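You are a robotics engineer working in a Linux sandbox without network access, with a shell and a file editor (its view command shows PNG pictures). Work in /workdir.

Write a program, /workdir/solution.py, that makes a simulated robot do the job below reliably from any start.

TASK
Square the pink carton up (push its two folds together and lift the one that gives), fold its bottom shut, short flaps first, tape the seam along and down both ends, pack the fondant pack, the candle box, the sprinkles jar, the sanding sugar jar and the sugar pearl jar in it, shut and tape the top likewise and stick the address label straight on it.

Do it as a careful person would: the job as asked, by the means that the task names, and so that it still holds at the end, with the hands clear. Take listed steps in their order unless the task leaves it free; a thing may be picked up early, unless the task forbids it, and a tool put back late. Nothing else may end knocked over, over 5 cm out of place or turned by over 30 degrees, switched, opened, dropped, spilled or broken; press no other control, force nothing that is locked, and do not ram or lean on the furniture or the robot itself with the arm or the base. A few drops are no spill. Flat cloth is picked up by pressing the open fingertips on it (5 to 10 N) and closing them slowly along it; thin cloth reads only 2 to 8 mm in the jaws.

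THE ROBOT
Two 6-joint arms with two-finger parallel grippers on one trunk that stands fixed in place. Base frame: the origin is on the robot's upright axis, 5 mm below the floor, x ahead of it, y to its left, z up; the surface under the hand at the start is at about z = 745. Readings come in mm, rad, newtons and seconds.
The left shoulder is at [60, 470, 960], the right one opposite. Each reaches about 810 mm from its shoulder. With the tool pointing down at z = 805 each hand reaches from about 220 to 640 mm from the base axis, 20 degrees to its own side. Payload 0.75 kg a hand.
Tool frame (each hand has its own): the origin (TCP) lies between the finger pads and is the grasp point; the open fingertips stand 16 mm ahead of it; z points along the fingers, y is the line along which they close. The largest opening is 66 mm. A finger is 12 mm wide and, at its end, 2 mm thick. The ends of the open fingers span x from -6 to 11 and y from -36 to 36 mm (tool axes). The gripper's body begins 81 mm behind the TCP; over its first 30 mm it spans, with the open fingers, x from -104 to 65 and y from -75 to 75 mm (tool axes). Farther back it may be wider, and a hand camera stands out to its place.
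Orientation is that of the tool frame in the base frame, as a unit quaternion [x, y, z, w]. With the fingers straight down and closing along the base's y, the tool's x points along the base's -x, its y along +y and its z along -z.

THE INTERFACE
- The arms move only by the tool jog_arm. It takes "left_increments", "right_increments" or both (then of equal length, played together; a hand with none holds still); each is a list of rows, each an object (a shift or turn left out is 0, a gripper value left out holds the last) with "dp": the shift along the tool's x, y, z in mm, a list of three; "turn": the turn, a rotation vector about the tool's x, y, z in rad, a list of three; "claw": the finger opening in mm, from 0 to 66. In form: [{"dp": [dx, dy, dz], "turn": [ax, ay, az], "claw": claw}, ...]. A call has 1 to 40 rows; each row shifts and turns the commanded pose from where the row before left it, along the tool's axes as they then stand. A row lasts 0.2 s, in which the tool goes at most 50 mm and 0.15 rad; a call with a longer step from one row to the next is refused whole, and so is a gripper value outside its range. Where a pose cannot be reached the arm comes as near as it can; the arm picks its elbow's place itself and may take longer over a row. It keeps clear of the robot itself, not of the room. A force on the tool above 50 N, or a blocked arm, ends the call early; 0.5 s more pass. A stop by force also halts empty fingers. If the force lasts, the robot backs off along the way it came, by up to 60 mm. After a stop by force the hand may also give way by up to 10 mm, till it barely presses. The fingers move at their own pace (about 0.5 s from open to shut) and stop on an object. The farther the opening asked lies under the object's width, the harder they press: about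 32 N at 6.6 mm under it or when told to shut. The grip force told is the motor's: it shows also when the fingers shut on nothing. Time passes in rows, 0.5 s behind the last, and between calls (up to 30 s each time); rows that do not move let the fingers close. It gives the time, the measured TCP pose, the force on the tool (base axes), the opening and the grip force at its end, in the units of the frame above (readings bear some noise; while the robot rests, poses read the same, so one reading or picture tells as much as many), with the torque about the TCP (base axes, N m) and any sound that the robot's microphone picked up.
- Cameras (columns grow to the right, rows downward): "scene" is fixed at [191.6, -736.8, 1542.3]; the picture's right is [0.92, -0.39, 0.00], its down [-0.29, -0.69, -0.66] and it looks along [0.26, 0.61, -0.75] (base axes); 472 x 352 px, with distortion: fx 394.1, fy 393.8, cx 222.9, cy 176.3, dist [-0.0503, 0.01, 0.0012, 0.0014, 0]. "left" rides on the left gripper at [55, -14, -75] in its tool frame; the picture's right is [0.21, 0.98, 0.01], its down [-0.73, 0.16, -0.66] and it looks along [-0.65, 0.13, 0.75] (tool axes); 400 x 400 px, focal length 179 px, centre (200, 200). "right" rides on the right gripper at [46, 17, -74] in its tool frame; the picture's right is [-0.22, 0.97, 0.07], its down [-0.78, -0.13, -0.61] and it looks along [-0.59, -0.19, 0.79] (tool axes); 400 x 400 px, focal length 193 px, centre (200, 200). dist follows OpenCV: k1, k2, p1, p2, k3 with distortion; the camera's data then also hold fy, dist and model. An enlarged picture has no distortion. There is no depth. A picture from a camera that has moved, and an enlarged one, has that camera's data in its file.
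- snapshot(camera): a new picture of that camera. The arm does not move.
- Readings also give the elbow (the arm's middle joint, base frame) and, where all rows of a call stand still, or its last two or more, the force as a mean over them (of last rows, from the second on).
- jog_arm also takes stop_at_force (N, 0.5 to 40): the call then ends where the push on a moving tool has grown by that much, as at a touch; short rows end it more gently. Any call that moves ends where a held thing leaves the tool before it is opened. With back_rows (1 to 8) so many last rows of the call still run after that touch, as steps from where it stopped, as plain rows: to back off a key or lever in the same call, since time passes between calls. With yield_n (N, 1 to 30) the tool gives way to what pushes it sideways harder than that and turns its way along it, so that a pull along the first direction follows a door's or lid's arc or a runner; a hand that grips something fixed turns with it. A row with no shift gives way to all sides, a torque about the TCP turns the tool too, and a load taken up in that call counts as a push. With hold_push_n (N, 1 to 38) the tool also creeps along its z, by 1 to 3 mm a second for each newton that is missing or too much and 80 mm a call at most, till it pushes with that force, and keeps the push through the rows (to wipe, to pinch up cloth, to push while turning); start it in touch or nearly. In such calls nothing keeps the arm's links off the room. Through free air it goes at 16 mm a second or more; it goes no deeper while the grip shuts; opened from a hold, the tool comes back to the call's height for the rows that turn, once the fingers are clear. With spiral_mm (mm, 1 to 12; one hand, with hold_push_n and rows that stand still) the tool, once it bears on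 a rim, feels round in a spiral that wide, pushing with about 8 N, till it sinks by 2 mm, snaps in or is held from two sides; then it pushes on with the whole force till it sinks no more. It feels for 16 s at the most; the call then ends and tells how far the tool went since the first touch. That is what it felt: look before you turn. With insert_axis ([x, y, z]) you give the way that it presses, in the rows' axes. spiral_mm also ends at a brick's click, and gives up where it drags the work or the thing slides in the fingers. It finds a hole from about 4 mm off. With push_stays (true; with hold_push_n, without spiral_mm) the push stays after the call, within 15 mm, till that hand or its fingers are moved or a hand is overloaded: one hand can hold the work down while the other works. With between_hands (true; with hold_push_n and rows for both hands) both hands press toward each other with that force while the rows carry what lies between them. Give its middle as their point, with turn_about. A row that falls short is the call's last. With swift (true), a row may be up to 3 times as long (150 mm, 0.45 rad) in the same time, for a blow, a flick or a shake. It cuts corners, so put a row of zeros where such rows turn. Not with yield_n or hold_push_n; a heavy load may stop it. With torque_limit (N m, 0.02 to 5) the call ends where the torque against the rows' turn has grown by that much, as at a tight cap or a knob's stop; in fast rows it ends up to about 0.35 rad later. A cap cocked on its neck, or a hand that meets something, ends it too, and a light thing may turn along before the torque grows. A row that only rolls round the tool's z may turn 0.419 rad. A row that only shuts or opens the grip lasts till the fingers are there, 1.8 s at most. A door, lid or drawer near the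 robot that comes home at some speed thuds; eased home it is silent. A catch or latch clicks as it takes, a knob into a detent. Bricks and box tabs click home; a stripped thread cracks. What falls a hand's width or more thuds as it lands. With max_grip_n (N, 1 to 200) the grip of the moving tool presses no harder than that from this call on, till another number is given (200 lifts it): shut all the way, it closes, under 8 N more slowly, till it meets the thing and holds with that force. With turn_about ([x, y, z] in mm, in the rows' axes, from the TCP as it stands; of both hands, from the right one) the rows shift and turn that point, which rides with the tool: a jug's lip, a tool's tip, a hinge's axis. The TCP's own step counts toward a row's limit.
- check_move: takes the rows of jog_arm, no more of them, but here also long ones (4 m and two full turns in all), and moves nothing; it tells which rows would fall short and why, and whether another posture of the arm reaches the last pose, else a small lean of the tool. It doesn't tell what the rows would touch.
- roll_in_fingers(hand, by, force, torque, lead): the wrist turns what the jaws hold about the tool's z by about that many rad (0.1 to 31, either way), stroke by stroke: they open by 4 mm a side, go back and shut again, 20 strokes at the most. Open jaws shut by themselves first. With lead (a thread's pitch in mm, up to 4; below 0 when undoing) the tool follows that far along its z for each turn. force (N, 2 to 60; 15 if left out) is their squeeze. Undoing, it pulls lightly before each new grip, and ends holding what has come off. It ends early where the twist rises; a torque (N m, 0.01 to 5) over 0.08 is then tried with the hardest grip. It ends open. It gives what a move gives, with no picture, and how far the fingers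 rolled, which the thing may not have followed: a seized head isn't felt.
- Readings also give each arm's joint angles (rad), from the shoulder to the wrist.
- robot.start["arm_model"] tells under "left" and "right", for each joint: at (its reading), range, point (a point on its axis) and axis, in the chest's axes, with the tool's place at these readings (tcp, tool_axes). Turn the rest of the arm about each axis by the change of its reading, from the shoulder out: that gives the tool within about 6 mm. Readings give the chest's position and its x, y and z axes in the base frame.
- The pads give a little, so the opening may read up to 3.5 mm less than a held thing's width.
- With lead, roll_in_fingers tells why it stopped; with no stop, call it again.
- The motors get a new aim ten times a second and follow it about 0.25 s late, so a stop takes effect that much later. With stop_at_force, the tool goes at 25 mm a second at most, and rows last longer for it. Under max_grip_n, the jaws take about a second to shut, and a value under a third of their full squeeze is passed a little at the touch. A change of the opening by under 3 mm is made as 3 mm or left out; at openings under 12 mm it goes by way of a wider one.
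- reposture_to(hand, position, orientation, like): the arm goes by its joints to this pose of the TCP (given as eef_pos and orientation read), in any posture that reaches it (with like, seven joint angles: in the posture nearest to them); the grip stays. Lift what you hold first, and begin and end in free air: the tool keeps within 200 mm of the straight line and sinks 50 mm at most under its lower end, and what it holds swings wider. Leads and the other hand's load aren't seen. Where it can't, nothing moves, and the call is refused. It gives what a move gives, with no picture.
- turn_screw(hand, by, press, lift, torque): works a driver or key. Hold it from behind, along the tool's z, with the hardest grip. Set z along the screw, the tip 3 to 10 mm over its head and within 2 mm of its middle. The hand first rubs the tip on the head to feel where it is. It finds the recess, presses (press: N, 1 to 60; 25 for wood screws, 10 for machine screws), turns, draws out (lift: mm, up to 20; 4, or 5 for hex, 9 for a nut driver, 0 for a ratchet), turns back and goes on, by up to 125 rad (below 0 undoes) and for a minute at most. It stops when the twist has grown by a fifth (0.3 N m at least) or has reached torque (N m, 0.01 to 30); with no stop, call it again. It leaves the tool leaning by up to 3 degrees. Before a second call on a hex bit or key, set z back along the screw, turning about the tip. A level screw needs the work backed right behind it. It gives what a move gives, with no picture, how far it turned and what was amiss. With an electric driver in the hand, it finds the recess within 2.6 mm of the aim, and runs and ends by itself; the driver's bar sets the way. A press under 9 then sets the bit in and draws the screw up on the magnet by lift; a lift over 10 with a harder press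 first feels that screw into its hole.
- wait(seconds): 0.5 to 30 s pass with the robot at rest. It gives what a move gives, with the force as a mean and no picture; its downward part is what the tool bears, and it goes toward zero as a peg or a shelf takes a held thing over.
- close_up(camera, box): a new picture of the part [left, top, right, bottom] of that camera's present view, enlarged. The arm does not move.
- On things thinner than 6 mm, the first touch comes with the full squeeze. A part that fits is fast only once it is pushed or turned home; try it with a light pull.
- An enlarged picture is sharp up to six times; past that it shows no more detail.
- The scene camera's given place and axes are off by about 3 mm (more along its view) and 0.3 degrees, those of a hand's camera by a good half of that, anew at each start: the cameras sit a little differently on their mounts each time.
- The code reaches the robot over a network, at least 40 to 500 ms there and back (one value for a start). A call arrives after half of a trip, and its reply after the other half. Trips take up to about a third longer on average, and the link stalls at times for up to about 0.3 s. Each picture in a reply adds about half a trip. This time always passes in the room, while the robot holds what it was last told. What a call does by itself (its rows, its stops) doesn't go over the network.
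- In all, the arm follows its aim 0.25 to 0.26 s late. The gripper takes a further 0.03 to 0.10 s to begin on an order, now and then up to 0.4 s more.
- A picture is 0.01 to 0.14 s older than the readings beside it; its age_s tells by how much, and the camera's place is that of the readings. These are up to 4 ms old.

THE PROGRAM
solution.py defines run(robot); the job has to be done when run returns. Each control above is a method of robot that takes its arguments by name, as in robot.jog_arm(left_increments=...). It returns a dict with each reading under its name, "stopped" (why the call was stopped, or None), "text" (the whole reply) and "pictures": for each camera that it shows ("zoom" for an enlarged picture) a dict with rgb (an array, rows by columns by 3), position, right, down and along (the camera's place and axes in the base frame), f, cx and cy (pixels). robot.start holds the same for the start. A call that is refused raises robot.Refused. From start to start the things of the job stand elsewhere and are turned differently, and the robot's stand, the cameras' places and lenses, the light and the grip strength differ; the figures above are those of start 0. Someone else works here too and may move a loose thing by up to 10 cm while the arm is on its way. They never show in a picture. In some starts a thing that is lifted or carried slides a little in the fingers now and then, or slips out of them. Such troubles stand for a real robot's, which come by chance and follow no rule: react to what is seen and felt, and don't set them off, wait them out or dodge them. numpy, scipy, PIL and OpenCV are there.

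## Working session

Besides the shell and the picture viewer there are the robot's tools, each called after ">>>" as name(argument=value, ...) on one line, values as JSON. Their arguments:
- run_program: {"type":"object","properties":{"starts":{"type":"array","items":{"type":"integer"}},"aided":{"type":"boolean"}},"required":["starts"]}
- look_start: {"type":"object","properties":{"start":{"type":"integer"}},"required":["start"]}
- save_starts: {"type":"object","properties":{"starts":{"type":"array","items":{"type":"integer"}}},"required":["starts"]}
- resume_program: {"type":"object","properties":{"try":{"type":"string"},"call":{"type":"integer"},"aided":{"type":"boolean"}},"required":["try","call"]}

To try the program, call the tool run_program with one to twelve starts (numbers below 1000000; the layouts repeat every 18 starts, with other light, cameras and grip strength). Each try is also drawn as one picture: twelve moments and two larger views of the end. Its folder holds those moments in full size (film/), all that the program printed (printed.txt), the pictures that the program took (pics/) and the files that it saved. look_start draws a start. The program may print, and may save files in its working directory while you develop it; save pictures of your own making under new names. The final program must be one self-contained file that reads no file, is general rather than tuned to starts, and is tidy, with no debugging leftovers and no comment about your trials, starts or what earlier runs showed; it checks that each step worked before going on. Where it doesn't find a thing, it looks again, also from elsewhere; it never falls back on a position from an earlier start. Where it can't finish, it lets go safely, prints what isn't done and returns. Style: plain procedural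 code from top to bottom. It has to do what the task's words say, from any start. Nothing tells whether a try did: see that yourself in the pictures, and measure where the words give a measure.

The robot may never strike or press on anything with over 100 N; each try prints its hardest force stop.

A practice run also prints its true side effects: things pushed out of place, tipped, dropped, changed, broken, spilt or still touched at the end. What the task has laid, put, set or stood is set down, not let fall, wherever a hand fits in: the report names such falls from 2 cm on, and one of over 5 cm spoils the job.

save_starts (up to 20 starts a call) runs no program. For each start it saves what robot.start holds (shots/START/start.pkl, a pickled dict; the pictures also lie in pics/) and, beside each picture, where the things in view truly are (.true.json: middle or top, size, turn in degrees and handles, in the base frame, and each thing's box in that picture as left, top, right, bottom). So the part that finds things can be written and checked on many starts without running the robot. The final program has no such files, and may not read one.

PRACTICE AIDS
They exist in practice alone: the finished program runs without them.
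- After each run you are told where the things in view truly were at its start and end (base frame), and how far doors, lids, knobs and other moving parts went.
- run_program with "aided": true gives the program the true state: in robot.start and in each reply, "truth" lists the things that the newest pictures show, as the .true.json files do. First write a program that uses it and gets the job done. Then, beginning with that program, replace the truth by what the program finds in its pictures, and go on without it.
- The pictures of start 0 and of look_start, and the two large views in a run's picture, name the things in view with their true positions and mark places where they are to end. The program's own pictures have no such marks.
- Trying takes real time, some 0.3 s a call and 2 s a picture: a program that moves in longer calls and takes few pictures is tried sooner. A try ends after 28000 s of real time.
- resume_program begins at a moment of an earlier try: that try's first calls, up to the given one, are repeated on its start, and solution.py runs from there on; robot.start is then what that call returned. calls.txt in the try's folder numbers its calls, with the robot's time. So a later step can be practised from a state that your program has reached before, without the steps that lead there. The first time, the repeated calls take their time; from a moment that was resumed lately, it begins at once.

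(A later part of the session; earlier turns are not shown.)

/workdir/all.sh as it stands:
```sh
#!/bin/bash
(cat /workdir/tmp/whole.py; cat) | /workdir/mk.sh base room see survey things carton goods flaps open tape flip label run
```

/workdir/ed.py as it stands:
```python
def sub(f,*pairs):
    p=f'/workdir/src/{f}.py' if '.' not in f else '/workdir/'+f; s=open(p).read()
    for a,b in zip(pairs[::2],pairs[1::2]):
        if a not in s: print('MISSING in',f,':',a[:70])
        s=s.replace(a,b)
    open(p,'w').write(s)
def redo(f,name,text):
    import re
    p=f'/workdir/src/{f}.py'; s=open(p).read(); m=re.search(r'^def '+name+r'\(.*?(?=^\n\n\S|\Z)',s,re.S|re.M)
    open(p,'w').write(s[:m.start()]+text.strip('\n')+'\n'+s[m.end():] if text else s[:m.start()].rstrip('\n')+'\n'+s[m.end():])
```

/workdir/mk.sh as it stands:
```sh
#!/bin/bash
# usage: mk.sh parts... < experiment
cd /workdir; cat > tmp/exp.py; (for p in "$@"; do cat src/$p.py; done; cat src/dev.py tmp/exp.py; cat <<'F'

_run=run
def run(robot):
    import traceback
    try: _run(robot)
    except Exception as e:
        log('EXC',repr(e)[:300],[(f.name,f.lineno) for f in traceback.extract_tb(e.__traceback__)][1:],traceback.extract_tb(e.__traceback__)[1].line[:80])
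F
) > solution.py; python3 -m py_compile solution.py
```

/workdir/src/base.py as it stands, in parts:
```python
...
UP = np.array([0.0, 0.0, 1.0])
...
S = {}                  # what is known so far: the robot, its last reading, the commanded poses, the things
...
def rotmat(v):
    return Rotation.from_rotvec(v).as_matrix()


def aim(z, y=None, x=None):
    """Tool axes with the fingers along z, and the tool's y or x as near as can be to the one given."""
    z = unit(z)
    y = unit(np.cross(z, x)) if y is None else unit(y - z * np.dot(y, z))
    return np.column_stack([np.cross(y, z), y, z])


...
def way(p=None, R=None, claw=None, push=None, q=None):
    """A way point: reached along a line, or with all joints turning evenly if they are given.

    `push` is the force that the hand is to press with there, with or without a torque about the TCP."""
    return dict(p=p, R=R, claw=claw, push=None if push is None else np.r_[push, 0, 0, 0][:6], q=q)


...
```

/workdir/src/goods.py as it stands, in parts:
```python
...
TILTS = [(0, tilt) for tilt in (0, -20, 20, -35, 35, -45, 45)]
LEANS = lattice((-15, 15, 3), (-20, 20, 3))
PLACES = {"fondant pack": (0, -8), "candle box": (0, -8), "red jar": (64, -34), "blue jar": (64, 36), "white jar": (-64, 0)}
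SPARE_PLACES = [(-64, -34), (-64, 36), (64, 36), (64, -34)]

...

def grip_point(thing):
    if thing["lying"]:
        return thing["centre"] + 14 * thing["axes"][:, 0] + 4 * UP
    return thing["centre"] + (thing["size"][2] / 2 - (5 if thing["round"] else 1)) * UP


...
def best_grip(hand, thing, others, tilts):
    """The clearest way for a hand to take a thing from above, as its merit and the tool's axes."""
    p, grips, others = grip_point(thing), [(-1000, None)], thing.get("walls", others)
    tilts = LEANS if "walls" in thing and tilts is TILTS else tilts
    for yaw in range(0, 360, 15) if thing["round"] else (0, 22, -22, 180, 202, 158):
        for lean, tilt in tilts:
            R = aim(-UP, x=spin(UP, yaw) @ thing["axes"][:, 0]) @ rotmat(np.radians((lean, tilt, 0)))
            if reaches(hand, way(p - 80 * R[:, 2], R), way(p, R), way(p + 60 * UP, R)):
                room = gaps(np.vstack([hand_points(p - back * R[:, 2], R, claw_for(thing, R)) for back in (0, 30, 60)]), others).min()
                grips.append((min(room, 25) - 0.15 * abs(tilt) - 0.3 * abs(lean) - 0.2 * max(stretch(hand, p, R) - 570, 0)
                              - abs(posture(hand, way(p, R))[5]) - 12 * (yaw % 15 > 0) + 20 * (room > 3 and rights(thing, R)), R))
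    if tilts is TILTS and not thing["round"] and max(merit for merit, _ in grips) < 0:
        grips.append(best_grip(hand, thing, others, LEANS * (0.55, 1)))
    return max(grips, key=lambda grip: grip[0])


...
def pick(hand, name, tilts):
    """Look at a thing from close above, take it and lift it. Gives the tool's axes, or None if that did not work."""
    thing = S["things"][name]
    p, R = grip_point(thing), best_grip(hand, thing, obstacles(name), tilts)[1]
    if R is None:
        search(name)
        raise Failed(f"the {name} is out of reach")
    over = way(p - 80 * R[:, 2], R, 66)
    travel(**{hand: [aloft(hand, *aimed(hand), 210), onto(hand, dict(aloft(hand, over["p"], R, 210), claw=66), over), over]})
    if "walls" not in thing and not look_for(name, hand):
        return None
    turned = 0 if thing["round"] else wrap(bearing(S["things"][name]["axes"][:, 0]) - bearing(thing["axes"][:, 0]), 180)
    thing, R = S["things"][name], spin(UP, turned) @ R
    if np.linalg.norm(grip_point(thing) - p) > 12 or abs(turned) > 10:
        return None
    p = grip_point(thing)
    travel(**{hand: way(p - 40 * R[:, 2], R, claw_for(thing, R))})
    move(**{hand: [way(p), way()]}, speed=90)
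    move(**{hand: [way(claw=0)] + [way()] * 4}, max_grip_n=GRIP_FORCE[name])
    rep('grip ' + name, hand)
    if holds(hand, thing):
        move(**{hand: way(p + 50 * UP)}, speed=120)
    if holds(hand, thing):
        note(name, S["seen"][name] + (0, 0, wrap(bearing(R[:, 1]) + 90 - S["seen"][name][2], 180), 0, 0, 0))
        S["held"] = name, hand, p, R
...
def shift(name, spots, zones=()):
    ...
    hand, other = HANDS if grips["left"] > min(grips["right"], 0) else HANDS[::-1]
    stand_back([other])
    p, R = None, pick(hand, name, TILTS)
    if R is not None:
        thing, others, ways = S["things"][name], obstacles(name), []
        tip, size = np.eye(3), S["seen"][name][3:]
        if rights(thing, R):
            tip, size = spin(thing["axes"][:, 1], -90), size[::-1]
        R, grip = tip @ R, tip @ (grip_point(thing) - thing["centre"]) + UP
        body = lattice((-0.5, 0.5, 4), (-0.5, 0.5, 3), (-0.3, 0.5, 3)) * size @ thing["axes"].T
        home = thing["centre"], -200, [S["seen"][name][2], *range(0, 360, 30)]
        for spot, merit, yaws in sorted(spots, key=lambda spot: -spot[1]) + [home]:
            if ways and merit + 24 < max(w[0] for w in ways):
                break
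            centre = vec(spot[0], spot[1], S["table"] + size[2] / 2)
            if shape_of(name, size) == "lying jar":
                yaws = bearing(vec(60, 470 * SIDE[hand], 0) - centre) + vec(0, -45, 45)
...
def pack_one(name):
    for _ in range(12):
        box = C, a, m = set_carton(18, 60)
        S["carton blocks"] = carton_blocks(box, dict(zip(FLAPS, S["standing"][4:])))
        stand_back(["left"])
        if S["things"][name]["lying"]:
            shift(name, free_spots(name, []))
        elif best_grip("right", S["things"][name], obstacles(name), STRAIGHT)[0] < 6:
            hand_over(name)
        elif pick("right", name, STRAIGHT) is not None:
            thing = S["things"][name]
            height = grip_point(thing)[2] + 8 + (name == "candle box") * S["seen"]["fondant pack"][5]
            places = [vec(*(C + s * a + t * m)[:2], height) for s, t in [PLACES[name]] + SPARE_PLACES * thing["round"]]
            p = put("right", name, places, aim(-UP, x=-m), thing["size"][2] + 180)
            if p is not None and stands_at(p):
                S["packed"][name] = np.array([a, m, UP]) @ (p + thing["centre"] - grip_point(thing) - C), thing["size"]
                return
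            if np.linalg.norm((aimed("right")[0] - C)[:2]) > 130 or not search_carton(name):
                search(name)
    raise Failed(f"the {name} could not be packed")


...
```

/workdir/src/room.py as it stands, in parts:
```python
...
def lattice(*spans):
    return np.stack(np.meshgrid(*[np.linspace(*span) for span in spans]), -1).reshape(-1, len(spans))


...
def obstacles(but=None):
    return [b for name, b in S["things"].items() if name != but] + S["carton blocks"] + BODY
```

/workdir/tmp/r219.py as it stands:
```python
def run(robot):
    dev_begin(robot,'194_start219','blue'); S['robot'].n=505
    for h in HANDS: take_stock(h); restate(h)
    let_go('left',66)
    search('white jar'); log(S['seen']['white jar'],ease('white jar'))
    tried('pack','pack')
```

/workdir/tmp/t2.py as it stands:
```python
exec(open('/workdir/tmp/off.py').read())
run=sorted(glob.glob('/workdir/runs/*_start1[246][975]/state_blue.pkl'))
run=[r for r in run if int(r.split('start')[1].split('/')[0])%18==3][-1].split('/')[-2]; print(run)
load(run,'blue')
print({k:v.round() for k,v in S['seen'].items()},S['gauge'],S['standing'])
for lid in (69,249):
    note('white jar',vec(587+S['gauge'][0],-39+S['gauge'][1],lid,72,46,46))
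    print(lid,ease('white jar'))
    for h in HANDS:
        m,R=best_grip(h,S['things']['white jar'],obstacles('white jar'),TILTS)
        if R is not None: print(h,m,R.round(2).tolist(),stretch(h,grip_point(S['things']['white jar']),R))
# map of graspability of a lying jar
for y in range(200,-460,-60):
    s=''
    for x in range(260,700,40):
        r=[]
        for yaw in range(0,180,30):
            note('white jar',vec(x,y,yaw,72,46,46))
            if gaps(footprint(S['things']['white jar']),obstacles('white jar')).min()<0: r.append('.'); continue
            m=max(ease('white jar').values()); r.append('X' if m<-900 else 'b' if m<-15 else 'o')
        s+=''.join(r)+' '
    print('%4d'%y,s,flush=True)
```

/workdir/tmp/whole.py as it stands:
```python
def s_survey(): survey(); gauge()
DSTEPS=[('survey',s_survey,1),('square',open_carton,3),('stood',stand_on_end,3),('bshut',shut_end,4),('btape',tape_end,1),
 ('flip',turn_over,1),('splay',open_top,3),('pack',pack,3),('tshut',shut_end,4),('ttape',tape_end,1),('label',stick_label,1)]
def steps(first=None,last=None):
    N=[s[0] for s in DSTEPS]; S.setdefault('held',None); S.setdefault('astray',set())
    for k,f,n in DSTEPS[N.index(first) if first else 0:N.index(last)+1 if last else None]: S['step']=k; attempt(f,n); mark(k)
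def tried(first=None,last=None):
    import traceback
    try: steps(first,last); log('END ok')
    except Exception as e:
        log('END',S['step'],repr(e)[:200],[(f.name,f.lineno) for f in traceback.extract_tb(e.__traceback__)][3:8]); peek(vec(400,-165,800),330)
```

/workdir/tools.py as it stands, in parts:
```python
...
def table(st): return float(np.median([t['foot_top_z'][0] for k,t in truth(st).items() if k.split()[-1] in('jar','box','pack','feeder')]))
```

```bash
cd /workdir && cp tmp/sol191.py solution.py; cut -c1-200 runs/195_start219/log.txt | head -50
```

```text
[506] restate left [0 0 0 0 0 0] [  1 -11   0   0  -6   2]
[507] restate right [0 0 0 0 0 0] [ 0  0 -1  2  0  0]
[520] seen white jar [569. -33. -90.] err [-19.3   3.6   0. ] sc 0.41 [0.4 0.3] jar 0.46 0.15
[520] seen white jar [590. -37. -20.] err [ 1.  -0.5  0. ] sc 0.82 [0.2 0.2] lying jar 0.52 0.00
lid [ nan  nan  0.1  nan -3.3] [ nan  3.6  1.4  nan -9.7]
[589.7 -37.  -19.7  71.8  46.1  46.1] {'left': -1000, 'right': -1000}
[524] carton [ 427. -227.  -15.   89.  -49.  -39.  -46.  -52.] err [ 0.4 -0.5 -0. ] 92 in 0.77 out 0.03 
[524]  TRUE fbf=90 rbf=90 btf=-55 ftf=-51 ltf=-46 rtf=-48 bw=88 lw=92 rw=92 carton:[ 403 -302  788] y165 t90
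[538] seen white jar [570. -33. -90.] err [-18.4   3.    0. ] sc 0.41 [0.4 0.3] jar 0.48 0.15
[538] seen white jar [590. -37. -20.] err [ 1.  -0.5  0. ] sc 0.82 [0.2 0.2] lying jar 0.54 0.00
lid [ nan  nan  0.6  nan -3. ] [ nan  3.5  1.6  nan -9.2]
RETRY pack Failed('the white jar is out of reach') pack_one shift pick
[539] restate left [0 0 0 0 0 0] [ 0  1 -5  0  5  1]
[540] restate right [0 0 0 0 0 0] [ 1 -1 -2  1 -1  3]
[548] carton [ 427. -227.  -15.   89.  -49.  -39.  -46.  -53.] err [ 0.5 -0.5 -0. ] 92 in 0.79 out 0.03 
[548]  TRUE fbf=90 rbf=90 btf=-55 ftf=-51 ltf=-46 rtf=-48 bw=88 lw=92 rw=92 carton:[ 403 -302  788] y165 t90
[553] restate right [-21  -8   2  15   0 -20] [-11  -5  -1  12   1 -12]
[563] seen white jar [559. -31. -90.] err [-29.9   5.6   0. ] sc 0.39 [0.5 0.2] jar 0.45 0.13
[563] seen white jar [590. -37. -19.] err [ 1.  -0.5  0. ] sc 0.82 [0.2 0.2] lying jar 0.52 0.00
lid [ nan  nan  2.1  nan -3.4] [ nan  2.   1.6  nan -9.4]
RETRY pack Failed('the white jar is out of reach') pack_one shift pick
[564] restate left [0 0 0 0 0 0] [ 0  0 -4  1  3  0]
[565] restate right [0 0 0 0 0 0] [ 0 -2  0  2  0  1]
[573] carton [ 427. -227.  -15.   89.  -49.  -39.  -46.  -53.] err [ 0.6 -0.6 -0.1] 92 in 0.79 out 0.03 
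[573]  TRUE fbf=90 rbf=90 btf=-55 ftf=-51 ltf=-46 rtf=-48 bw=88 lw=92 rw=92 carton:[ 403 -302  788] y165 t90
[585] restate left [  2   8 -49  -3  16  -3] [  1  -4 -27  -2   6  -4]
[588] seen white jar [573. -34. -90.] err [-15.3   2.8   0. ] sc 0.41 [0.4 0.3] jar 0.45 0.17
[588] seen white jar [590. -37. -20.] err [ 1.  -0.3  0. ] sc 0.81 [0.2 0.2] lying jar 0.52 0.00
lid [ nan  nan  1.9  nan -3.3] [ nan  3.7  1.6  nan -9.8]
RETRY pack Failed('the white jar is out of reach') pack_one shift pick
[589] restate left [0 0 0 0 0 0] [ 0 -1 -4  0  2  3]
[590] restate right [0 0 0 0 0 0] [ 1  0 -2  2 -1  1]
END pack Failed('the white jar is out of reach') [('pack', 1355), ('pack_one', 1336), ('shift', 1194), ('pick', 1131)]
```

```bash
cd /workdir && cp src/goods.py tmp/goods_191.py && cat > tmp/e.py <<'E'
from ed import *
sub('goods','''LEANS = lattice((-15, 15, 3), (-20, 20, 3))
''','''LEANS = lattice((-15, 15, 3), (-20, 20, 3))
ROLLS = lattice((-28, 28, 5), (-45, 45, 7))                         # a lying jar can be taken from its side too
''',
'''def grip_point(thing):
    if thing["lying"]:
        return thing["centre"] + 14 * thing["axes"][:, 0] + 4 * UP
    return thing["centre"] + (thing["size"][2] / 2 - (5 if thing["round"] else 1)) * UP
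''','''def grip_point(thing, R):
    """Where the tool takes a thing: tilted fingers go deeper on a lid, and leaning ones keep off the table."""
    if thing["lying"]:
        return thing["centre"] + 14 * thing["axes"][:, 0] + 4 * UP - 12 * abs(R[2, 1]) * R[:, 2]
    return thing["centre"] + (thing["size"][2] / 2 - (5 + 12 * np.hypot(*R[:2, 2]) if thing["round"] else 1)) * UP
''',
'''    p, grips, others = grip_point(thing), [(-1000, None)], thing.get("walls", others)''','''    grips, others = [(-1000, None)], thing.get("walls", others)''',
'''@ rotmat(np.radians((lean, tilt, 0)))
''','''@ Rotation.from_euler("XY", (lean, tilt), degrees=True).as_matrix()
            p = grip_point(thing, R)
''',
'''others, LEANS * (0.55, 1)))''','''others, ROLLS if thing["lying"] else LEANS * (0.55, 1)))''',
'''    p, R = grip_point(thing), best_grip(hand, thing, obstacles(name), tilts)[1]''','''    R = best_grip(hand, thing, obstacles(name), tilts)[1]''',
'''    over = way(p - 80''','''    p = grip_point(thing, R)
    over = way(p - 80''',
'''grip_point(thing) - p) > 12''','''grip_point(thing, R) - p) > 12''',
'''    p = grip_point(thing)
''','''    p = grip_point(thing, R)
''',
'''tip @ (grip_point(thing) - thing''','''tip @ (grip_point(thing, R) - thing''',
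'''            thing = S["things"][name]
            height = grip_point(thing)[2] + 8''','''            thing, R = S["things"][name], aim(-UP, x=-m)
            height = grip_point(thing, R)[2] + 8''',
'''places, aim(-UP, x=-m), thing''','''places, R, thing''',
'''- grip_point(thing) - C)''','''- grip_point(thing, R) - C)''')
E
PYTHONPATH=. python3 tmp/e.py; grep -n "grip_point" src/*.py | cut -c1-120; sed -i 's/(69,249)/(-20,160)/; s/range(200,-460,-60)/range(80,-400,-60)/' tmp/t2.py; time python3 tmp/t2.py | tail -12
```

```text
src/goods.py:26:def grip_point(thing, R):
src/goods.py:50:            p = grip_point(thing, R)
src/goods.py:80:    p = grip_point(thing, R)
src/goods.py:87:    if np.linalg.norm(grip_point(thing, R) - p) > 12 or abs(turned) > 10:
src/goods.py:89:    p = grip_point(thing, R)
src/goods.py:149:        R, grip = tip @ R, tip @ (grip_point(thing, R) - thing["centre"]) + UP
src/goods.py:290:            height = grip_point(thing, R)[2] + 8 + (name == "candle box") * S["seen"]["fondant pack"][5
src/goods.py:294:                S["packed"][name] = np.array([a, m, UP]) @ (p + thing["centre"] - grip_point(thing, R) 
159_start129
{'leaflet': array([ 696., -187.,    4.,   40.,  420.,    2.]), 'label': array([539., 110.,  18., 114.,  76.,  75.]), 'gun': array([ 447., -694.,   55.,  128.,   20.,   43.]), 'fondant pack': array([306.,  44.,  75.,  76.,  46.,  32.]), 'candle box': array([307.,  43.,  77.,  74.,  39.,  26.]), 'red jar': array([305.,  42.,  60.,  44.,  44.,  72.]), 'blue jar': array([306.,  42.,  60.,  44.,  44.,  71.]), 'white jar': array([533., -30., -90.,  46.,  46.,  72.])} [0.6 0.3 1.1] [ 414.5 -225.9  -13.5   88.6  -48.8  -48.9  -46.9  -51.3]
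-20 {'left': -1000, 'right': np.float64(-20.38384638653219)}Traceback (most recent call last):
  File "/workdir/tmp/t2.py", line 11, in <module>
    if R is not None: print(h,m,R.round(2).tolist(),stretch(h,grip_point(S['things']['white jar']),R))
                                                              ~~~~~~~~~~^^^^^^^^^^^^^^^^^^^^^^^^^^
TypeError: grip_point() missing 1 required positional argument: 'R'

real	0m0.528s
user	0m0.659s
sys	0m0.063s
```

```bash
cd /workdir && sed -i "s/grip_point(S\['things'\]\['white jar'\])/grip_point(S['things']['white jar'],R)/" tmp/t2.py; time python3 tmp/t2.py | tail -12; ./all.sh < tmp/r219.py
```

```text
-20 {'left': -1000, 'right': np.float64(-20.38384638653219)}
right -20.38384638653219 [[0.73, -0.3, 0.61], [-0.52, -0.83, 0.21], [0.44, -0.47, -0.76]] 568.7152404477591
160 {'left': -1000, 'right': np.float64(-17.169712423274632)}
right -17.169712423274632 [[-0.87, 0.3, 0.4], [0.44, 0.83, 0.34], [-0.23, 0.47, -0.85]] 569.6717522999539
  80 oooooo oooooo oooooo oooooo oooooo ...... ...... ...... ...... ...... ...... 
  20 oooooo oooooo oooooo oooooo oooooo oooooo ...... ...... bb.... XXXbbb ...... 
 -40 oooooo oooooo oooooo oooooo oooooo oooooo oooooo oooooo boobbb XXXXXb ...... 
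-100 oooooo ooo... o..... o....o oooooo oooooo oooooo oooooo oooobo bobbob ...... 
-160 oooooo ...... ...... ...... ...... ...... ...... ...... bb.obb booobb ...b.. 
-220 ..oo.. ...... ...... ...... ...... ...... ...... ...... oboooo oooboo ...o.. 
-280 ...oo. ...... ...... ...... ...... ...... ...... ...... oooooo oooooo ...o.. 
-340 oooooo oooooo oooooo o....o o..... ...... ...... .ooo.. oooooo oooooo o..oo. 
real	0m49.731s
user	0m49.761s
sys	0m0.056s
```

>>> resume_program(try="191_start219", call=505, aided=true)

```text
start 219: the program ran to its end; ended at 1171 s after 129 calls; force stops 0; side effects: none; picture: runs/196_start219/film.png
truly, at the start (base frame, mm): pink carton middle [387.0, -174.0, 737.0], turned -60.0 degrees; fondant pack middle [299.0, 43.0, 752.0], turned 70.0 degrees; pink carton inside top [348.0, -196.0, 814.0], turned -60.0 degrees; candle box middle [336.0, 198.0, 748.0], turned -94.0 degrees; sprinkles jar middle [394.0, 181.0, 772.0], turned 176.0 degrees; sanding sugar jar middle [403.0, 18.0, 772.0], turned 20.0 degrees; sugar pearl jar middle [532.0, -29.0, 772.0], turned 3.0 degrees; address label middle [538.0, 110.0, 811.0], turned -71.0 degrees; label feeder middle [562.0, 119.0, 773.0], turned -71.0 degrees; pink carton left bottom flap middle [296.0, -186.0, 744.0], turned to 0.0 degrees (shut 90.0, open 0.0); pink carton left wall middle [369.0, -143.0, 744.0], turned to 2.0 degrees (shut 90.0, open 0.0); pink carton front bottom flap middle [310.0, -218.0, 737.0], turned to 0.0 degrees (shut 90.0, open 0.0); pink carton left top flap middle [443.0, -101.0, 744.0], turned to 0.0 degrees (shut 90.0, open 0.0); pink carton front top flap middle [464.0, -129.0, 737.0], turned to 0.0 degrees (shut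 90.0, open 0.0); pink carton back bottom flap middle [385.0, -348.0, 747.0], turned to 0.0 degrees (shut 90.0, open 0.0); pink carton back wall middle [462.0, -304.0, 747.0], turned to 178.0 degrees (shut 90.0, open 0.0)
truly, at the end (base frame, mm): pink carton middle [392.0, -303.0, 788.0], turned 164.0 degrees; fondant pack middle [414.0, -235.0, 755.0], turned 75.0 degrees; pink carton inside top [413.0, -229.0, 743.0], turned 164.0 degrees; candle box middle [412.0, -240.0, 784.0], turned -106.0 degrees; sprinkles jar middle [463.0, -277.0, 779.0], turned -135.0 degrees; sanding sugar jar middle [487.0, -210.0, 779.0], turned 50.0 degrees; sugar pearl jar middle [357.0, -209.0, 779.0], turned 167.0 degrees; address label middle [538.0, 110.0, 811.0], turned -71.0 degrees; pink carton front top flap middle [383.0, -331.0, 863.0], turned to -51.4 degrees (shut 90.0, open 0.0); pink carton right top flap middle [281.0, -189.0, 860.0], turned to -47.9 degrees (shut 90.0, open 0.0); pink carton right wall middle [308.0, -198.0, 788.0], turned to 91.8 degrees (shut 90.0, open 0.0); pink carton back top flap middle [450.0, -123.0, 852.0], turned to -68.9 degrees (shut 90.0, open 0.0); label feeder middle [562.0, 119.0, 773.0], turned -71.0 degrees; pink carton front bottom flap middle [402.0, -266.0, 737.0], turned to 90.0 degrees (shut 90.0, open 0.0); pink carton right bottom flap middle [345.0, -210.0, 741.0], turned to 89.7 degrees (shut 90.0, open 0.0); pink carton left top flap middle [549.0, -270.0, 861.0], turned to -45.9 degrees (shut 90.0, open 0.0)
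truly, parts that move: pink carton left bottom flap turns from 90 (shut) to 0 (open) degrees: 0 at the start, 0 to 89.8 on the way, 89.7 at the end; pink carton left wall turns from 90 (shut) to 0 (open) degrees: 2 at the start, 2 to 91.8 on the way, 91.8 at the end; pink carton front bottom flap turns from 90 (shut) to 0 (open) degrees: 0 at the start, 0 to 90.1 on the way, 90 at the end; pink carton left top flap turns from 90 (shut) to 0 (open) degrees: 0 at the start, -45.9 to 0 on the way, -45.9 at the end; pink carton front top flap turns from 90 (shut) to 0 (open) degrees: 0 at the start, -51.5 to 0 on the way, -51.4 at the end; pink carton back bottom flap turns from 90 (shut) to 0 (open) degrees: 0 at the start, 0 to 90.1 on the way, 90 at the end; pink carton back wall turns from 90 (shut) to 0 (open) degrees: 178 at the start, 88.2 to 178 on the way, 88.2 at the end; pink carton back top flap turns from 90 (shut) to 0 (open) degrees: -55.2 at the start, -121.5 to -55.2 on the way, -68.9 at the end
```

```bash
cd /workdir && cp tmp/sol191.py solution.py; grep -vE "restate|TRUE|carton \[" runs/196_start219/log.txt | cut -c1-160 | head -50
```

```text
[520] seen white jar [555. -29. -90.] err [-33.4   7.5   0. ] sc 0.40 [0.6 0.3] jar 0.47 0.14
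[520] seen white jar [590. -37. -20.] err [ 1.  -0.4  0. ] sc 0.82 [0.2 0.2] lying jar 0.54 0.00
lid [ nan  nan  0.3  nan -3.3] [ nan  3.5  1.5  nan -9.9]
[589.7 -36.9 -20.   71.8  46.1  46.1] {'left': -1000, 'right': np.float64(-19.97887182694105)}
[529] seen white jar [589. -37. -19.] err [ 0.8 -0.6  0. ] sc 0.84 [0.1 0.1] lying jar 0.91 0.00
lid [ 2.4 -4.3] [ 2.4 -2.4]
[532] grip white jar t=978.6 | r p[599 -41 763] e[ 0  2 -3] F[1 2 3] M[-3  3 -1] w44.9
shift white jar right 26 [347.1 -11.4 767.2]
[537] put t=988.6 | r p[350  -8 768] e[4 3 2] F[ -5 -15   3] M[-2  2  0] w44.9
[555] seen white jar [349.   5. -77.] err [-1.4 -0.7  0. ] sc 0.73 [0.1 0.1] lying jar 0.89 0.00
lid [ 2.2 -4.2] [ 0.2 -5.6]
[558] grip white jar t=1031.7 | l p[354  -9 761] e[ 2  0 -1] F[-6 10  3] M[-1  0  0] w44.5
shift white jar left 51 [312.6 205.7 762.9]
[562] put t=1043.1 | l p[312 206 762] e[0 1 0] F[0 2 1] M[ 0  1 -1] w44.5
[574] seen white jar [325. 195. -47.] err [-1.  -0.9  0. ] sc 0.75 [0.1 0.1] lying jar 0.92 0.00
lid [-0.1 -0.1] [ 0.  -5.3]
[584] seen white jar [321. 198. -47.] err [-4.5  3.   0. ] sc 0.80 [0.1 0.2] lying jar 0.89 0.01
lid [3.2 nan] [  2.4 -13.6]
[587] grip white jar t=1087.3 | l p[331 189 760] e[ 1  1 -1] F[ 6 -7  0] M[0 0 0] w44.2
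shift white jar left 48 [325.7 197.6 785.8]
[591] put t=1098.5 | l p[329 196 785] e[ 3 -2  0] F[-7  4  2] M[ 1  2 -1] w44.2
[602] seen white jar [329. 191. -90.] err [ 0.5 -3.9  0. ] sc 0.73 [0.2 0.1] jar 0.84 0.00
[605] grip white jar t=1123.7 | l p[329 191 800] e[ 1  1 -1] F[0 0 3] M[-3  0  0] w44.4
shift white jar left 88 [312.9  -3.8 802.7]
[609] put t=1131.4 | l p[312  -2 799] e[ 0  2 -3] F[-4  7  1] M[-2  0 -1] w44.4
[619] seen white jar [313.  -1. -90.] err [-0.7 -1.6  0. ] sc 0.69 [0.1 0.1] jar 0.81 0.00
[622] grip white jar t=1152.1 | r p[313  -3 801] e[ 0 -2  0] F[-2 -1  4] M[-2 -1 -1] w44.4
[627] put t=1161.2 | r p[ 362 -211  810] e[ 1 -1  1] F[0 0 1] M[-1  1  1] w44.4
MARK white call 633 t 1167.5 20:28:58
MARK pack call 634 t 1171.3 20:29:00
END ok
```

```bash
cd /workdir && grep -nE "TR\b|true_carton|frame\(\)|true_gun|gunrep|gauge" src/{base,room,see,survey,things,carton,goods,flaps,open,tape,flip,label,run}.py | cut -c1-170; sed -i 's/def s_survey(): survey(); gauge()/def s_survey(): survey(); TR and gauge()/' tmp/whole.py; python3 - <<'E'
import re
for r in ('191_start225','194_start225'):
    L=[l.split() for l in open(f'/workdir/runs/{r}/calls.txt') if l[0].isdigit()]
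    s=''.join({'jog_arm':'j','snapshot':'S','reposture_to':'r','close_up':'Z'}.get(l[3],'?') for l in L)
    print(r); print(re.sub(r'j{2,}',lambda m:str(len(m[0])),s))
E
grep MARK runs/194_start225/log.txt | cut -d' ' -f2,4 | tr '\n' ' '
```

```text
src/tape.py:105:    log(f"[{S['robot'].n}] held gun", S["slid"], 'err', held_gun()[0] - true_gun()[0], round(scores.max()), 'twist %.1f' % (best.mean(0) * spread)[5])
191_start225
rrSSSjSSjSSjSSjSSjSSjSSjSSjSSjSSjSSjSSS3SSZ9SSSSSS4rjSSSSSSSSSSSS4rjSSSSSSSSSSSS15?2SSSSSS6SSSjSSS4SSS15SSS4SSS2SSS5SSS2SS4S15rSjS3r9SjSjSjSjS7SSSjSjSjrSSS3SSS2SSS5SSS2rSSjSS4S12SjS12SjSjSjSjS7SSSjSjSjSSS3SSS2SSS4rjSSS2SS4S15SjS10SjSjSjSjSjSjS7SSSjrSjSjrjrSSS8SSSjSSS6SSS5rjrSSS6SSS5rjSSSjSSS4SSS3SSZ10SSS2rSSZ9SSSSjSSS3SSZ5r5SSS2SSZ5r4SSSSjSSS3SS5r5rSSS2SS5r4SSSSjSSS2rjSS10SSS2SS5r4SSSSjSSS3SS10SSS2rSS5r4SSSS2SSS4SSS4SSS16SSS4SSS2SSS4rjSSS2SSjSS4S14SjS12SjSjSjSjS3r4SSSjSjS2SSSjSS2S11rSSSSZj
194_start225
rrSSSjSSjSSjSSjSSjSSjSSjrSSjSSjSSjSSjSSS3SSZ9SSSSSS4rjSSSSSSSSSSSS4rjSSSSSSSSSSSS14?2SSSSSS5rjSSSjSSS4SSS16SSS4SSS2SSS5SSS2SS4S14SjS11SjSjSjSjSjSjSjS5r2SSSjrSjSjrjSSS8SSSjSSS6SSS4rSSS6SSS6rSSS4SSS6SSSjSSS3rjSSS3SSZ10SSS2SSZ9SSSSjSSS3SSZ10SSS2SSZ9SSSSjSSS3SS10SSS2rSS9SSSSjSSS3SS10rSSS2SS5r4SSSSjSSS3SS10SSS2SS5r4SSSS2SSS4SSS3rjSSS16SSS4SSS2SSS4rjSSSjrjSSjSS4Sjr17SjS20r2SSSjSjS2SSSjSS2S11SSSSZjr
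survey 40 square 117 stood 130 far 148 fork 152 out 157 bshut 163 pre 191 anchor 210 cut 235 btape 250 flip 265 splay 321 fondant 370 candle 411 red 451 blue 492 white 532 pack 533 far 557 fork 562 right 565 out 568 tshut 574 pre 608 anchor 631 cut 645 ttape 658 label 686 
```

```bash
cd /workdir && cat src/tape.py
```

```text
# ---------------------------------------------------------------- the tape gun

GUN_TILT = spin(vec(0, 1, 0), 20)
ROLLER = vec(-192, -32, -8) @ GUN_TILT           # in the tool frame
GUN_AXES = GUN_TILT.T @ np.diag([-1.0, 1, -1])
GUN_POINTS = ROLLER + np.vstack([lattice((-154, -46, 3), (6, 114, 3), (-28, 28, 2)), lattice((-302, -202, 5), (23, 44, 2), (-11, 11, 2)),
                                 lattice((0, 14, 2), (-14, 14, 2), (-28, 28, 2))]) @ GUN_AXES.T


def gun_ways(swing, lift=0):
    """Way points that roll the gun, which lies on its side, up onto its roller; it is shifted and turned by `swing`."""
    handle, u = vec(*S["seen"]["gun"][:2], S["table"] + 29), heading(S["seen"]["gun"][2])
    v, ways = np.cross(UP, u), []
    R, p, foot = aim(-UP, x=-u) @ GUN_TILT, handle + 45 * u - 6 * UP, handle + 232 * u - 40 * v - 29 * UP
    for roll, pitch in ((0, 0), (17, 5), (35, 10), (52, 15), (70, 20), (85, 30), (91, 40)):
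        t = min(roll / 70, 1)
        Q = spin(UP, swing[2] * t) @ spin(v, pitch) @ spin(u, roll)
        ways.append(way(vec(*p[:2] + swing[:2] * t, S["table"] + (Q @ (p - foot))[2] + lift * t + max(pitch - 28, 0)), Q @ R))
    return ways


def best_swing():
    """The least shift and turn with which the arm gets the gun up, clear of the other things."""
    swings, others = [], [S["things"]["leaflet"], PLATFORM, block(S["work"], spin(UP, S["yaw"]), (230, 170, 360))]
    for swing in lattice((-100, 100, 5), (-50, 150, 5), (-90, 30, 9)):
        ways = gun_ways(swing)
        rollers = np.array([w["p"] + w["R"] @ ROLLER for w in ways])
        inside = on_table(rollers)
        if inside.min() > min(inside[0] - 5, 25) and reaches("right", raised(ways[0], 100), *ways, raised(ways[-1], 115)):
            room = min(gaps(np.vstack([hand_points(w["p"], w["R"], 20), w["p"] + GUN_POINTS @ w["R"].T]), others).min() for w in ways)
            swings.append((5 * min(room, 35) - np.linalg.norm(rollers[-1] - rollers[0]) - 0.3 * abs(swing[2]), swing))
    if not swings:
        raise Failed("the tape gun is out of reach")
    log('swing', *max(swings, key=lambda s: s[0]))
    return max(swings, key=lambda s: s[0])[1]


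def take_gun():
    for _ in range(5):
        before, S["swing"] = S["seen"]["gun"], best_swing()
        ways = gun_ways(S["swing"])
        travel(right=onto("right", dict(raised(ways[0], 100), claw=60), *ways))
        if look_for("gun", "right") and np.abs(S["seen"]["gun"] - before).max() < 16:
            ways = gun_ways(S["swing"])
            travel(right=dict(raised(ways[0], 50), claw=45))
            move(right=[ways[0], way(claw=0), way()], speed=80, max_grip_n=200)
            rep('gun', 'right')
            if 12 < opening("right") < 28:
                move(right=ways[1:] + [raised(ways[-1], 115)], speed=100)
            if 12 < opening("right") < 28:
                S["held"] = "gun", "right", *aimed("right")
                return
            let_go("right", 50)
    raise Failed("the tape gun could not be taken")


def return_gun():
    """Lay the gun down where it first lay, unless it was moved since. It settles a little ahead of where it is let go."""
    home, swing = S.setdefault("gun home", (S["seen"]["gun"], S["swing"]))
    if np.linalg.norm((S["seen"]["gun"] - home)[:2]) < 45:
        S["swing"] = swing
        note("gun", home - np.r_[12 * heading(home[2] + 30), 0, 0, 0])
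    ways, pitch = gun_ways(S["swing"], 12)[::-1], S.pop("slid", (0, 0, 0))[2]
    righted = [dict(point, R=point["R"] @ spin(vec(0, 1, 0), min(14 - pitch, 0))) for point in ways]
    ways = righted if reaches("right", raised(righted[0], 115), *righted, raised(righted[-1], 120)) else ways
    log('return', pitch, ways is righted)
    travel(right=onto("right", raised(ways[0], 115), *ways))
    S["held"] = None
    move(right=ways + [way(claw=45), way(), raised(ways[-1], 120)], speed=100)


def recover_gun():
    """Find the gun that has slipped out of the fingers, and take it back to its place."""
    place, swing = S["seen"]["gun"], S["swing"]
    search("gun")
    take_gun()
    note("gun", place)
    S["swing"] = swing
    return_gun()


def see_held_gun():
    """Find how the gun sits in the fingers, from where its blue and orange parts end. Tells whether it sits well."""
    view, (p, R), chance, spread = snap("right"), pose("right"), np.random.default_rng(0), vec(8, 1.5, 5, 1.5, 10, 5)
    edges = ([((x, 10 * side, 11), (0, side, 0)) for x, side in lattice((-50, 45, 10), (-1, 1, 2))]
             + [((72, y, 11), (1, 0, 0)) for y in np.linspace(-6, 6, 8)]
             + [((132, 27, 22) + 37 * heading(deg), heading(deg)) for deg in range(170, 340, 8)]
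             + [((132, 27, 22) + 54 * heading(deg), -heading(deg)) for deg in range(200, 250, 6)]
             + [((118, -25, z), (0, 1, 0)) for z in np.linspace(-10, 25, 8)])
    points = ROLLER + (np.cumsum(edges, axis=1).reshape(-1, 3) - (232, -33.5, 0)) @ GUN_AXES.T
    best = chance.normal(size=(3000, 6))
    for step in np.maximum(12 * 0.82 ** np.arange(18), 2.5):
        trials = chance.choice(best, 3000) + 0.9 * chance.multivariate_normal(np.zeros(6), np.cov(best.T), 3000)
        shifts, turns = np.hsplit(trials * spread, 2)
        pixels = project(view, p + (points @ rotmat(np.radians(-turns)) + shifts[:, None]) @ R.T)
        at, warmer = pixels[:, ::2], pixels[:, 1::2] - pixels[:, ::2]
        warmer *= step / (np.linalg.norm(warmer, axis=2, keepdims=True) + 1e-6)
        warmth = cv2.GaussianBlur(view["tint"][..., 0] - view["tint"][..., 1], (0, 0), step / 2.5)
        contrast = sample(warmth, at + warmer) - sample(warmth, at - warmer)
        scores = np.nansum(np.tanh(contrast / 0.6 - 0.35), 1) - 0.15 * (trials ** 2).sum(1)
        best = trials[np.argsort(scores)[-100:]]
    S["slid"], S["twisted"] = (best.mean(0) * spread)[::2], best[:, 5].mean() * spread[5]
    log(f"[{S['robot'].n}] held gun", S["slid"], 'err', held_gun()[0] - true_gun()[0], round(scores.max()), 'twist %.1f' % (best.mean(0) * spread)[5])
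    return (np.abs(S["slid"]) < (18, 9, 12)).all()


def held_gun():
    """The roller's place and the gun's axes in the tool frame."""
    x, z, pitch = S.get("slid", (0, 0, 0))
    return spin(vec(0, 1, 0), pitch) @ ROLLER + (x, 0, z), spin(vec(0, 1, 0), pitch) @ GUN_AXES


def gun_at(box, s, z, lean, ahead=0, up=0):
    """A way point with the gun's roller at s along the seam and z over it, and its handle leaning toward the robot.

    At the near end the gun is skewed if the forearm would else be rolled to its stop."""
    (C, a, m), (roller, axes) = box, held_gun()
    place, push = C + s * a - 2 * m + z * UP, ahead * a + up * UP
    for skew in range(25):
        R = spin(UP, skew) @ spin(m, -lean) @ np.column_stack([-UP, a, -m]) @ axes.T
        q = joints_for("right", place - R @ roller, R, vec(0, 0, 1.5, 2.5, 1.5, 0))
        if s > 0 or q is None or abs(q[3]) < 2.965:
            break
    return way(place - R @ roller, R, push=np.r_[push, np.cross(R @ roller / 1000, push)])


def choose_work_place(height):
    """Where the carton of that height is to stand: as far ahead as the leaflet leaves room for the gun, up to a limit."""
    leaflet = S["things"]["leaflet"]
    for x in range(415, 344, -5):
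        S["work"], S["yaw"] = vec(max(x, S["edge"] + 147), WORK_Y, S["table"]), np.interp(x, (345, 385), (-9, -15))
        far = gun_at((S["work"] + height * UP, heading(S["yaw"]), heading(S["yaw"] + 90)), 142, -60, -7)
        if ((leaflet["centre"] - far["p"] - GUN_POINTS @ far["R"].T) @ leaflet["axes"][:, 0]).min() > -10:
            return


def wrist_twist():
    return moment("right") @ pose("right")[1][:, 2]


def centre_roller(box, *place):
    """If the gun has slid on, set its roller in line again at that place off the wall: dragged along it, it would slide more."""
    slid, off = S["slid"], gun_at(box, *place)
    see_held_gun()
    if abs(S["slid"][2] - slid[2]) < 2:
        S["slid"] = slid
    else:
        move(right=[off, gun_at(box, *place)], left=pushing(way(), -12 * UP), speed=30); rp(box)


def tape_wall(box, s, lean, heights, torque):
    """Roll along an end wall in short steps, while the left hand pushes the other way.

    The gun twists in the fingers, so the wrist turns on till it bears enough or the tape is heard to run off; at the
    far end the roller sinks with that. As the handle prises the fingers apart, it creeps toward a right angle with them."""
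    def roll(z, share, twist):
        if S["slid"][2] > 9:
            centre_roller(box, s + 10 * np.sign(s), z, lean)
        point, width = gun_at(box, s, z + min(7 * twist, 16) * (s > 0), lean, -3 * np.sign(s) * share, -share), opening("right")
        point["push"][3:] += np.sign(s) * twist * box[2]
        move(right=point, left=pushing(way(), 2.5 * np.sign(s) * share * box[1] - 12 * UP), speed=30)
        S["slid"][2] += (20 - S["slid"][2]) * 0.065 * (opening("right") - width)
        _LOG.write('tw %.2f w %.1f ' % (twist, opening('right'))); rp(box)
        return "rip" in S["heard"], torque + np.sign(s) * wrist_twist()

    twist, ran = 0, roll(heights[0], 0.4, 0)[0]
    for z in heights[1:] if ran else heights:
        ran, lack = roll(z, 1, twist)
        while not ran and lack > 0.04 and twist < 5.5:
            twist += (1 + twist / 4) * (lack + 0.06)
            ran, lack = roll(z, 1, twist)


def tape_ways(box):
    """The gun's way points at the far end, on the seam, at the near end and for the cut."""
    return [[gun_at(box, *place) for place in places] for places in (
        ((144, -31, -7), (128, 2, -7), (130, 36, -5)),
        ((100, 40, 0), (94, 28, 0), (93, 14, 0, 0, -6), (74, 14, 0, -1, -8), (40, 14, 0, -1, -9)),
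        ((-95, 14, 10, -1, -9), (-112, 15, 20, -1, -2), (-138, 14, 35, -1), (-142, 0, 52, -1), (-135, -13, 58, 0, -1)),
        ((-125, -44, 52, 2, -1), (-126, -48, 42, 2, -2), (-130, -48, 30, 2, -2), (-180, -20, 30), (-190, 60, 0)))]


def bring_gun(box):
    """Fetch the gun to the carton's far end, and take it anew if it has slid far in the fingers."""
    for attempt in range(4):
        take_gun()
        travel(right=onto("right", raised(tape_ways(box)[0][0], 30 * UP - 130 * box[2])))
        if (see_held_gun() or attempt > 1) and reaches("right", *sum(tape_ways(box), []), most=604):
            return
        return_gun()
    raise Failed("the tape gun does not stay firm in the fingers")


def set_roller_down(box):
    """Set the roller on the seam's far end. It trails if the gun has twisted, and the gun may slide as it comes to bear."""
    (C, a, m), misses = box, 0
    see_held_gun()
    for _ in range(4):
        pitch, trail = S["slid"][2], np.clip(-3.3 * S["twisted"], 0, 17) + 10 * misses
        move(right=tape_ways((C - trail * a, a, m))[1][:3], speed=40); rp(box)
        see_held_gun()
        if wrist_twist() < -0.2:        # it has come down behind the edge
            misses += 1
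            log('RETRY behind the edge')
            travel(right=raised(tape_ways(box)[0][-1], 6), speed=40)
        elif abs(S["slid"][2] - pitch) < 2.5:
            return


def roll_tape(box, torque):
    """Lay the tape up the far end, along the seam and down the near end, and cut it there."""
    _, a, m = box
    hold = pushing(way(), -12 * UP)
    far = tape_ways(box)[0]
    travel(right=raised(far[0], -30 * m))
    travel(right=far[0], speed=60)
    rp(box); mark('pre')
    tape_wall(box, 125, -7, (-33, -22, -11, 2), torque)
    far = tape_ways(box)[0]
    move(left=hold, right=far[1:], speed=40)
    for _ in range(4):
        if pose("right")[0][2] < far[-1]["p"][2] - 5:
            travel(right=far[-1], speed=40)
    rp(box)
    set_roller_down(box)
    top, near = tape_ways(box)[1:3]
    move(right=top[3:], speed=40); rp(box)
    anchor = on_flap(box, "left", 90, 28, hooked(spin(UP, -70) @ a), -30, 1, 12, 66, 1)
    lift_left_hand()
    travel(left=[onto("left", raised(anchor, 60 * UP + 25 * m), anchor), raised(anchor, 12)])
    move(left=[raised(anchor, 0), anchor], speed=60); rp(box); mark('anchor')
    move(right=near, speed=50); rp(box)
    tape_wall(box, -125, 57, (-13, -22, -31, -40), torque)
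    cut = tape_ways(box)[3]
    move(left=hold, right=cut, speed=50); rp(box)
    travel(left=[way(), raised(anchor, 30 * UP + 15 * m), raised(anchor, 90 * UP + 100 * m)],
           right=[way(), way(), raised(cut[-1], 50 * a - 150 * m)]); mark('cut')


def tape_is_on():
    """Look down past each end of the carton: the tape has to run along the whole seam and on down the wall."""
    C, a, m = see_carton()
    if S["standing"][[5, 7]].min() < 70:
        return False
    shares = []
    for end, beyond in ((1, 174), (-1, 196)):
        eye, tilts = C + end * beyond * a - 10 * m + 124 * UP, [aim(slant(a, pitch), x=end * a) for pitch in (90, 80, 70, 60)]
        places = [way(eye + R @ vec(-46, 0, 74), R, 66) for R in tilts]
        travel(right=onto("right", max(places, key=lambda place: reaches("right", place, most=600))))
        view = snap("right")
        bare = likeness(view, S["pink"]["right"] + (0.1, 0), (0.2, 0.1))
        for strip in (lattice((20, 105, 18), (-10, 10, 3), (1, 0, 1)), lattice((113, 0, 1), (-10, 10, 3), (-28, -4, 13))):
            shares.append(np.mean(sample(bare, project(view, C + strip[None] @ np.array([end * a, m, UP]))) < 0.2))
        log(f"[{S['robot'].n}] wall", end, ''.join('.#'[int(b < 0.2)] for b in sample(bare, project(view, C + lattice((113, 0, 1), (0, 0, 1), (0, -100, 26))[None] @ np.array([end * a, m, UP])))[0]))
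    stand_back(["right"])
    log('tape', np.round(shares, 2).tolist())
    return min(shares) > 0.8


def tape_end():
    """Tape the folded end, and go over it again with more force where the tape has not taken."""
    for again, torque in enumerate((1.12, 1.25, 1.35, 1.35)):
        try:
            if again:
                S["folds"] = vec(90, 70, 90, 70)
                fold_left_flap()
            hold_shut()
            box = carton_box()
            bring_gun(box)
            roll_tape(box, torque)
            stand_back(["left"])
            return_gun()
        except Failed as why:
            log('RETRY', why)
            retreat()
            S["folds"] = vec(90, 70, 90, 70)
        if tape_is_on():
            return
    raise Failed("the tape does not run along the seam and down both ends")
```

```bash
cd /workdir && sed -i "s/'err', held_gun()\[0\] - true_gun()\[0\],/'err', TR and held_gun()[0] - true_gun()[0],/" src/tape.py; grep snapshot runs/191_start225/calls.txt | awk '$1>160 && $1<430{printf "%s ",$1}'; cat > solution.py <<'E'
import numpy as np
def run(robot):
    robot.snapshot(camera="right"); robot.snapshot(camera="left")
    c = robot.snapshot(camera="scene")["pictures"]["scene"]
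    d = np.array([410,-170,860.])-c['position']; z=d@c['along']; u=c['cx']+c['f']*(d@c['right'])/z; v=c['cy']+c['f']*(d@c['down'])/z; k=200*c['f']/z
    robot.close_up(camera="scene", box=[int(u-k), int(max(v-k*.75,0)), int(u+k), int(v+k*.75)])
E
cp solution.py tmp/look.py
```

```text
163 164 165 168 169 170 176 177 178 181 182 187 204 206 220 222 224 226 228 236 237 238 240 242 245 246 247 251 252 253 256 257 258 264 265 266 270 271 273 274 279 292 294 307 309 311 313 315 323 324 325 327 329 331 332 333 337 338 339 342 343 344 351 352 353 356 357 362 378 380 391 393 395 397 399 401 403 411 412 413 416 418 423 424 425 
```

>>> resume_program(try="191_start225", call=228)

```text
start 225: the program ran to its end; ended at 450 s after 4 calls; force stops 0; side effects: order carton back bottom is still touched; order gun is still touched; picture: runs/197_start225/film.png
truly, at the start (base frame, mm): pink carton middle [425.0, -63.0, 740.0], turned -88.0 degrees; fondant pack middle [375.0, 172.0, 755.0], turned -84.0 degrees; pink carton inside top [380.0, -64.0, 817.0], turned -88.0 degrees; candle box middle [498.0, 151.0, 751.0], turned 51.0 degrees; sprinkles jar middle [570.0, 39.0, 773.0], turned 97.0 degrees; sanding sugar jar middle [391.0, 341.0, 773.0], turned 51.0 degrees; sugar pearl jar middle [522.0, 279.0, 773.0], turned 36.0 degrees; address label middle [623.0, 199.0, 814.0], turned -99.0 degrees; pink carton left bottom flap middle [339.0, -31.0, 747.0], turned to 0.0 degrees (shut 90.0, open 0.0); pink carton front bottom flap middle [336.0, -66.0, 740.0], turned to 0.0 degrees (shut 90.0, open 0.0); pink carton back bottom flap middle [341.0, -216.0, 750.0], turned to 0.0 degrees (shut 90.0, open 0.0); pink carton left wall middle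 [423.0, -28.0, 747.0], turned to 2.0 degrees (shut 90.0, open 0.0); pink carton back wall middle [430.0, -213.0, 750.0], turned to 178.0 degrees (shut 90.0, open 0.0); pink carton left top flap middle [508.0, -25.0, 747.0], turned to 0.0 degrees (shut 90.0, open 0.0); pink carton front top flap middle [513.0, -60.0, 740.0], turned to 0.0 degrees (shut 90.0, open 0.0); label feeder middle [648.0, 195.0, 776.0], turned -99.0 degrees
truly, at the end (base frame, mm): fondant pack middle [374.0, 244.0, 755.0], turned -60.0 degrees; pink carton inside top [431.0, -173.0, 910.0], turned -17.0 degrees; candle box middle [498.0, 151.0, 751.0], turned 51.0 degrees; sprinkles jar middle [574.0, 37.0, 773.0], turned 103.0 degrees; sanding sugar jar middle [391.0, 341.0, 773.0], turned 51.0 degrees; sugar pearl jar middle [522.0, 279.0, 773.0], turned 36.0 degrees; address label middle [623.0, 199.0, 814.0], turned -99.0 degrees; pink carton back wall middle [456.0, -100.0, 865.0], turned to 91.0 degrees (shut 90.0, open 0.0); pink carton back bottom flap middle [445.0, -136.0, 916.0], turned to 90.3 degrees (shut 90.0, open 0.0); blue tape gun middle [231.0, -113.0, 988.0], turned -18.0 degrees; pink carton left wall middle [326.0, -140.0, 865.0], turned to 89.0 degrees (shut 90.0, open 0.0); pink carton front bottom flap middle [420.0, -209.0, 916.0], turned to 90.3 degrees (shut 90.0, open 0.0); pink carton back top flap middle [456.0, -100.0, 776.0], turned to 0.2 degrees (shut 90.0, open 0.0); pink carton right bottom flap middle [503.0, -194.0, 912.0], turned to 90.1 degrees (shut 90.0, open 0.0); pink carton left top flap middle [326.0, -140.0, 780.0], turned to -0.1 degrees (shut 90.0, open 0.0); pink carton right wall middle [540.0, -205.0, 865.0], turned to 89.0 degrees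 (shut 90.0, open 0.0)
truly, parts that move: pink carton left bottom flap turns from 90 (shut) to 0 (open) degrees: 0 at the start, -0.1 to 106.4 on the way, 90 at the end; pink carton front bottom flap turns from 90 (shut) to 0 (open) degrees: 0 at the start, -1 to 90.4 on the way, 90.3 at the end; pink carton back bottom flap turns from 90 (shut) to 0 (open) degrees: 0 at the start, -1.4 to 90.3 on the way, 90.3 at the end; pink carton left wall turns from 90 (shut) to 0 (open) degrees: 2 at the start, 2 to 135 on the way, 89 at the end; pink carton back wall turns from 90 (shut) to 0 (open) degrees: 178 at the start, 45 to 178 on the way, 91 at the end; pink carton left top flap turns from 90 (shut) to 0 (open) degrees: 0 at the start, -0.1 to 0 on the way, -0.1 at the end; pink carton front top flap turns from 90 (shut) to 0 (open) degrees: 0 at the start, 0 to 7.1 on the way, 5.8 at the end; pink carton back top flap turns from 90 (shut) to 0 (open) degrees: 0 at the start, -4.7 to 1.9 on the way, 0.2 at the end
```

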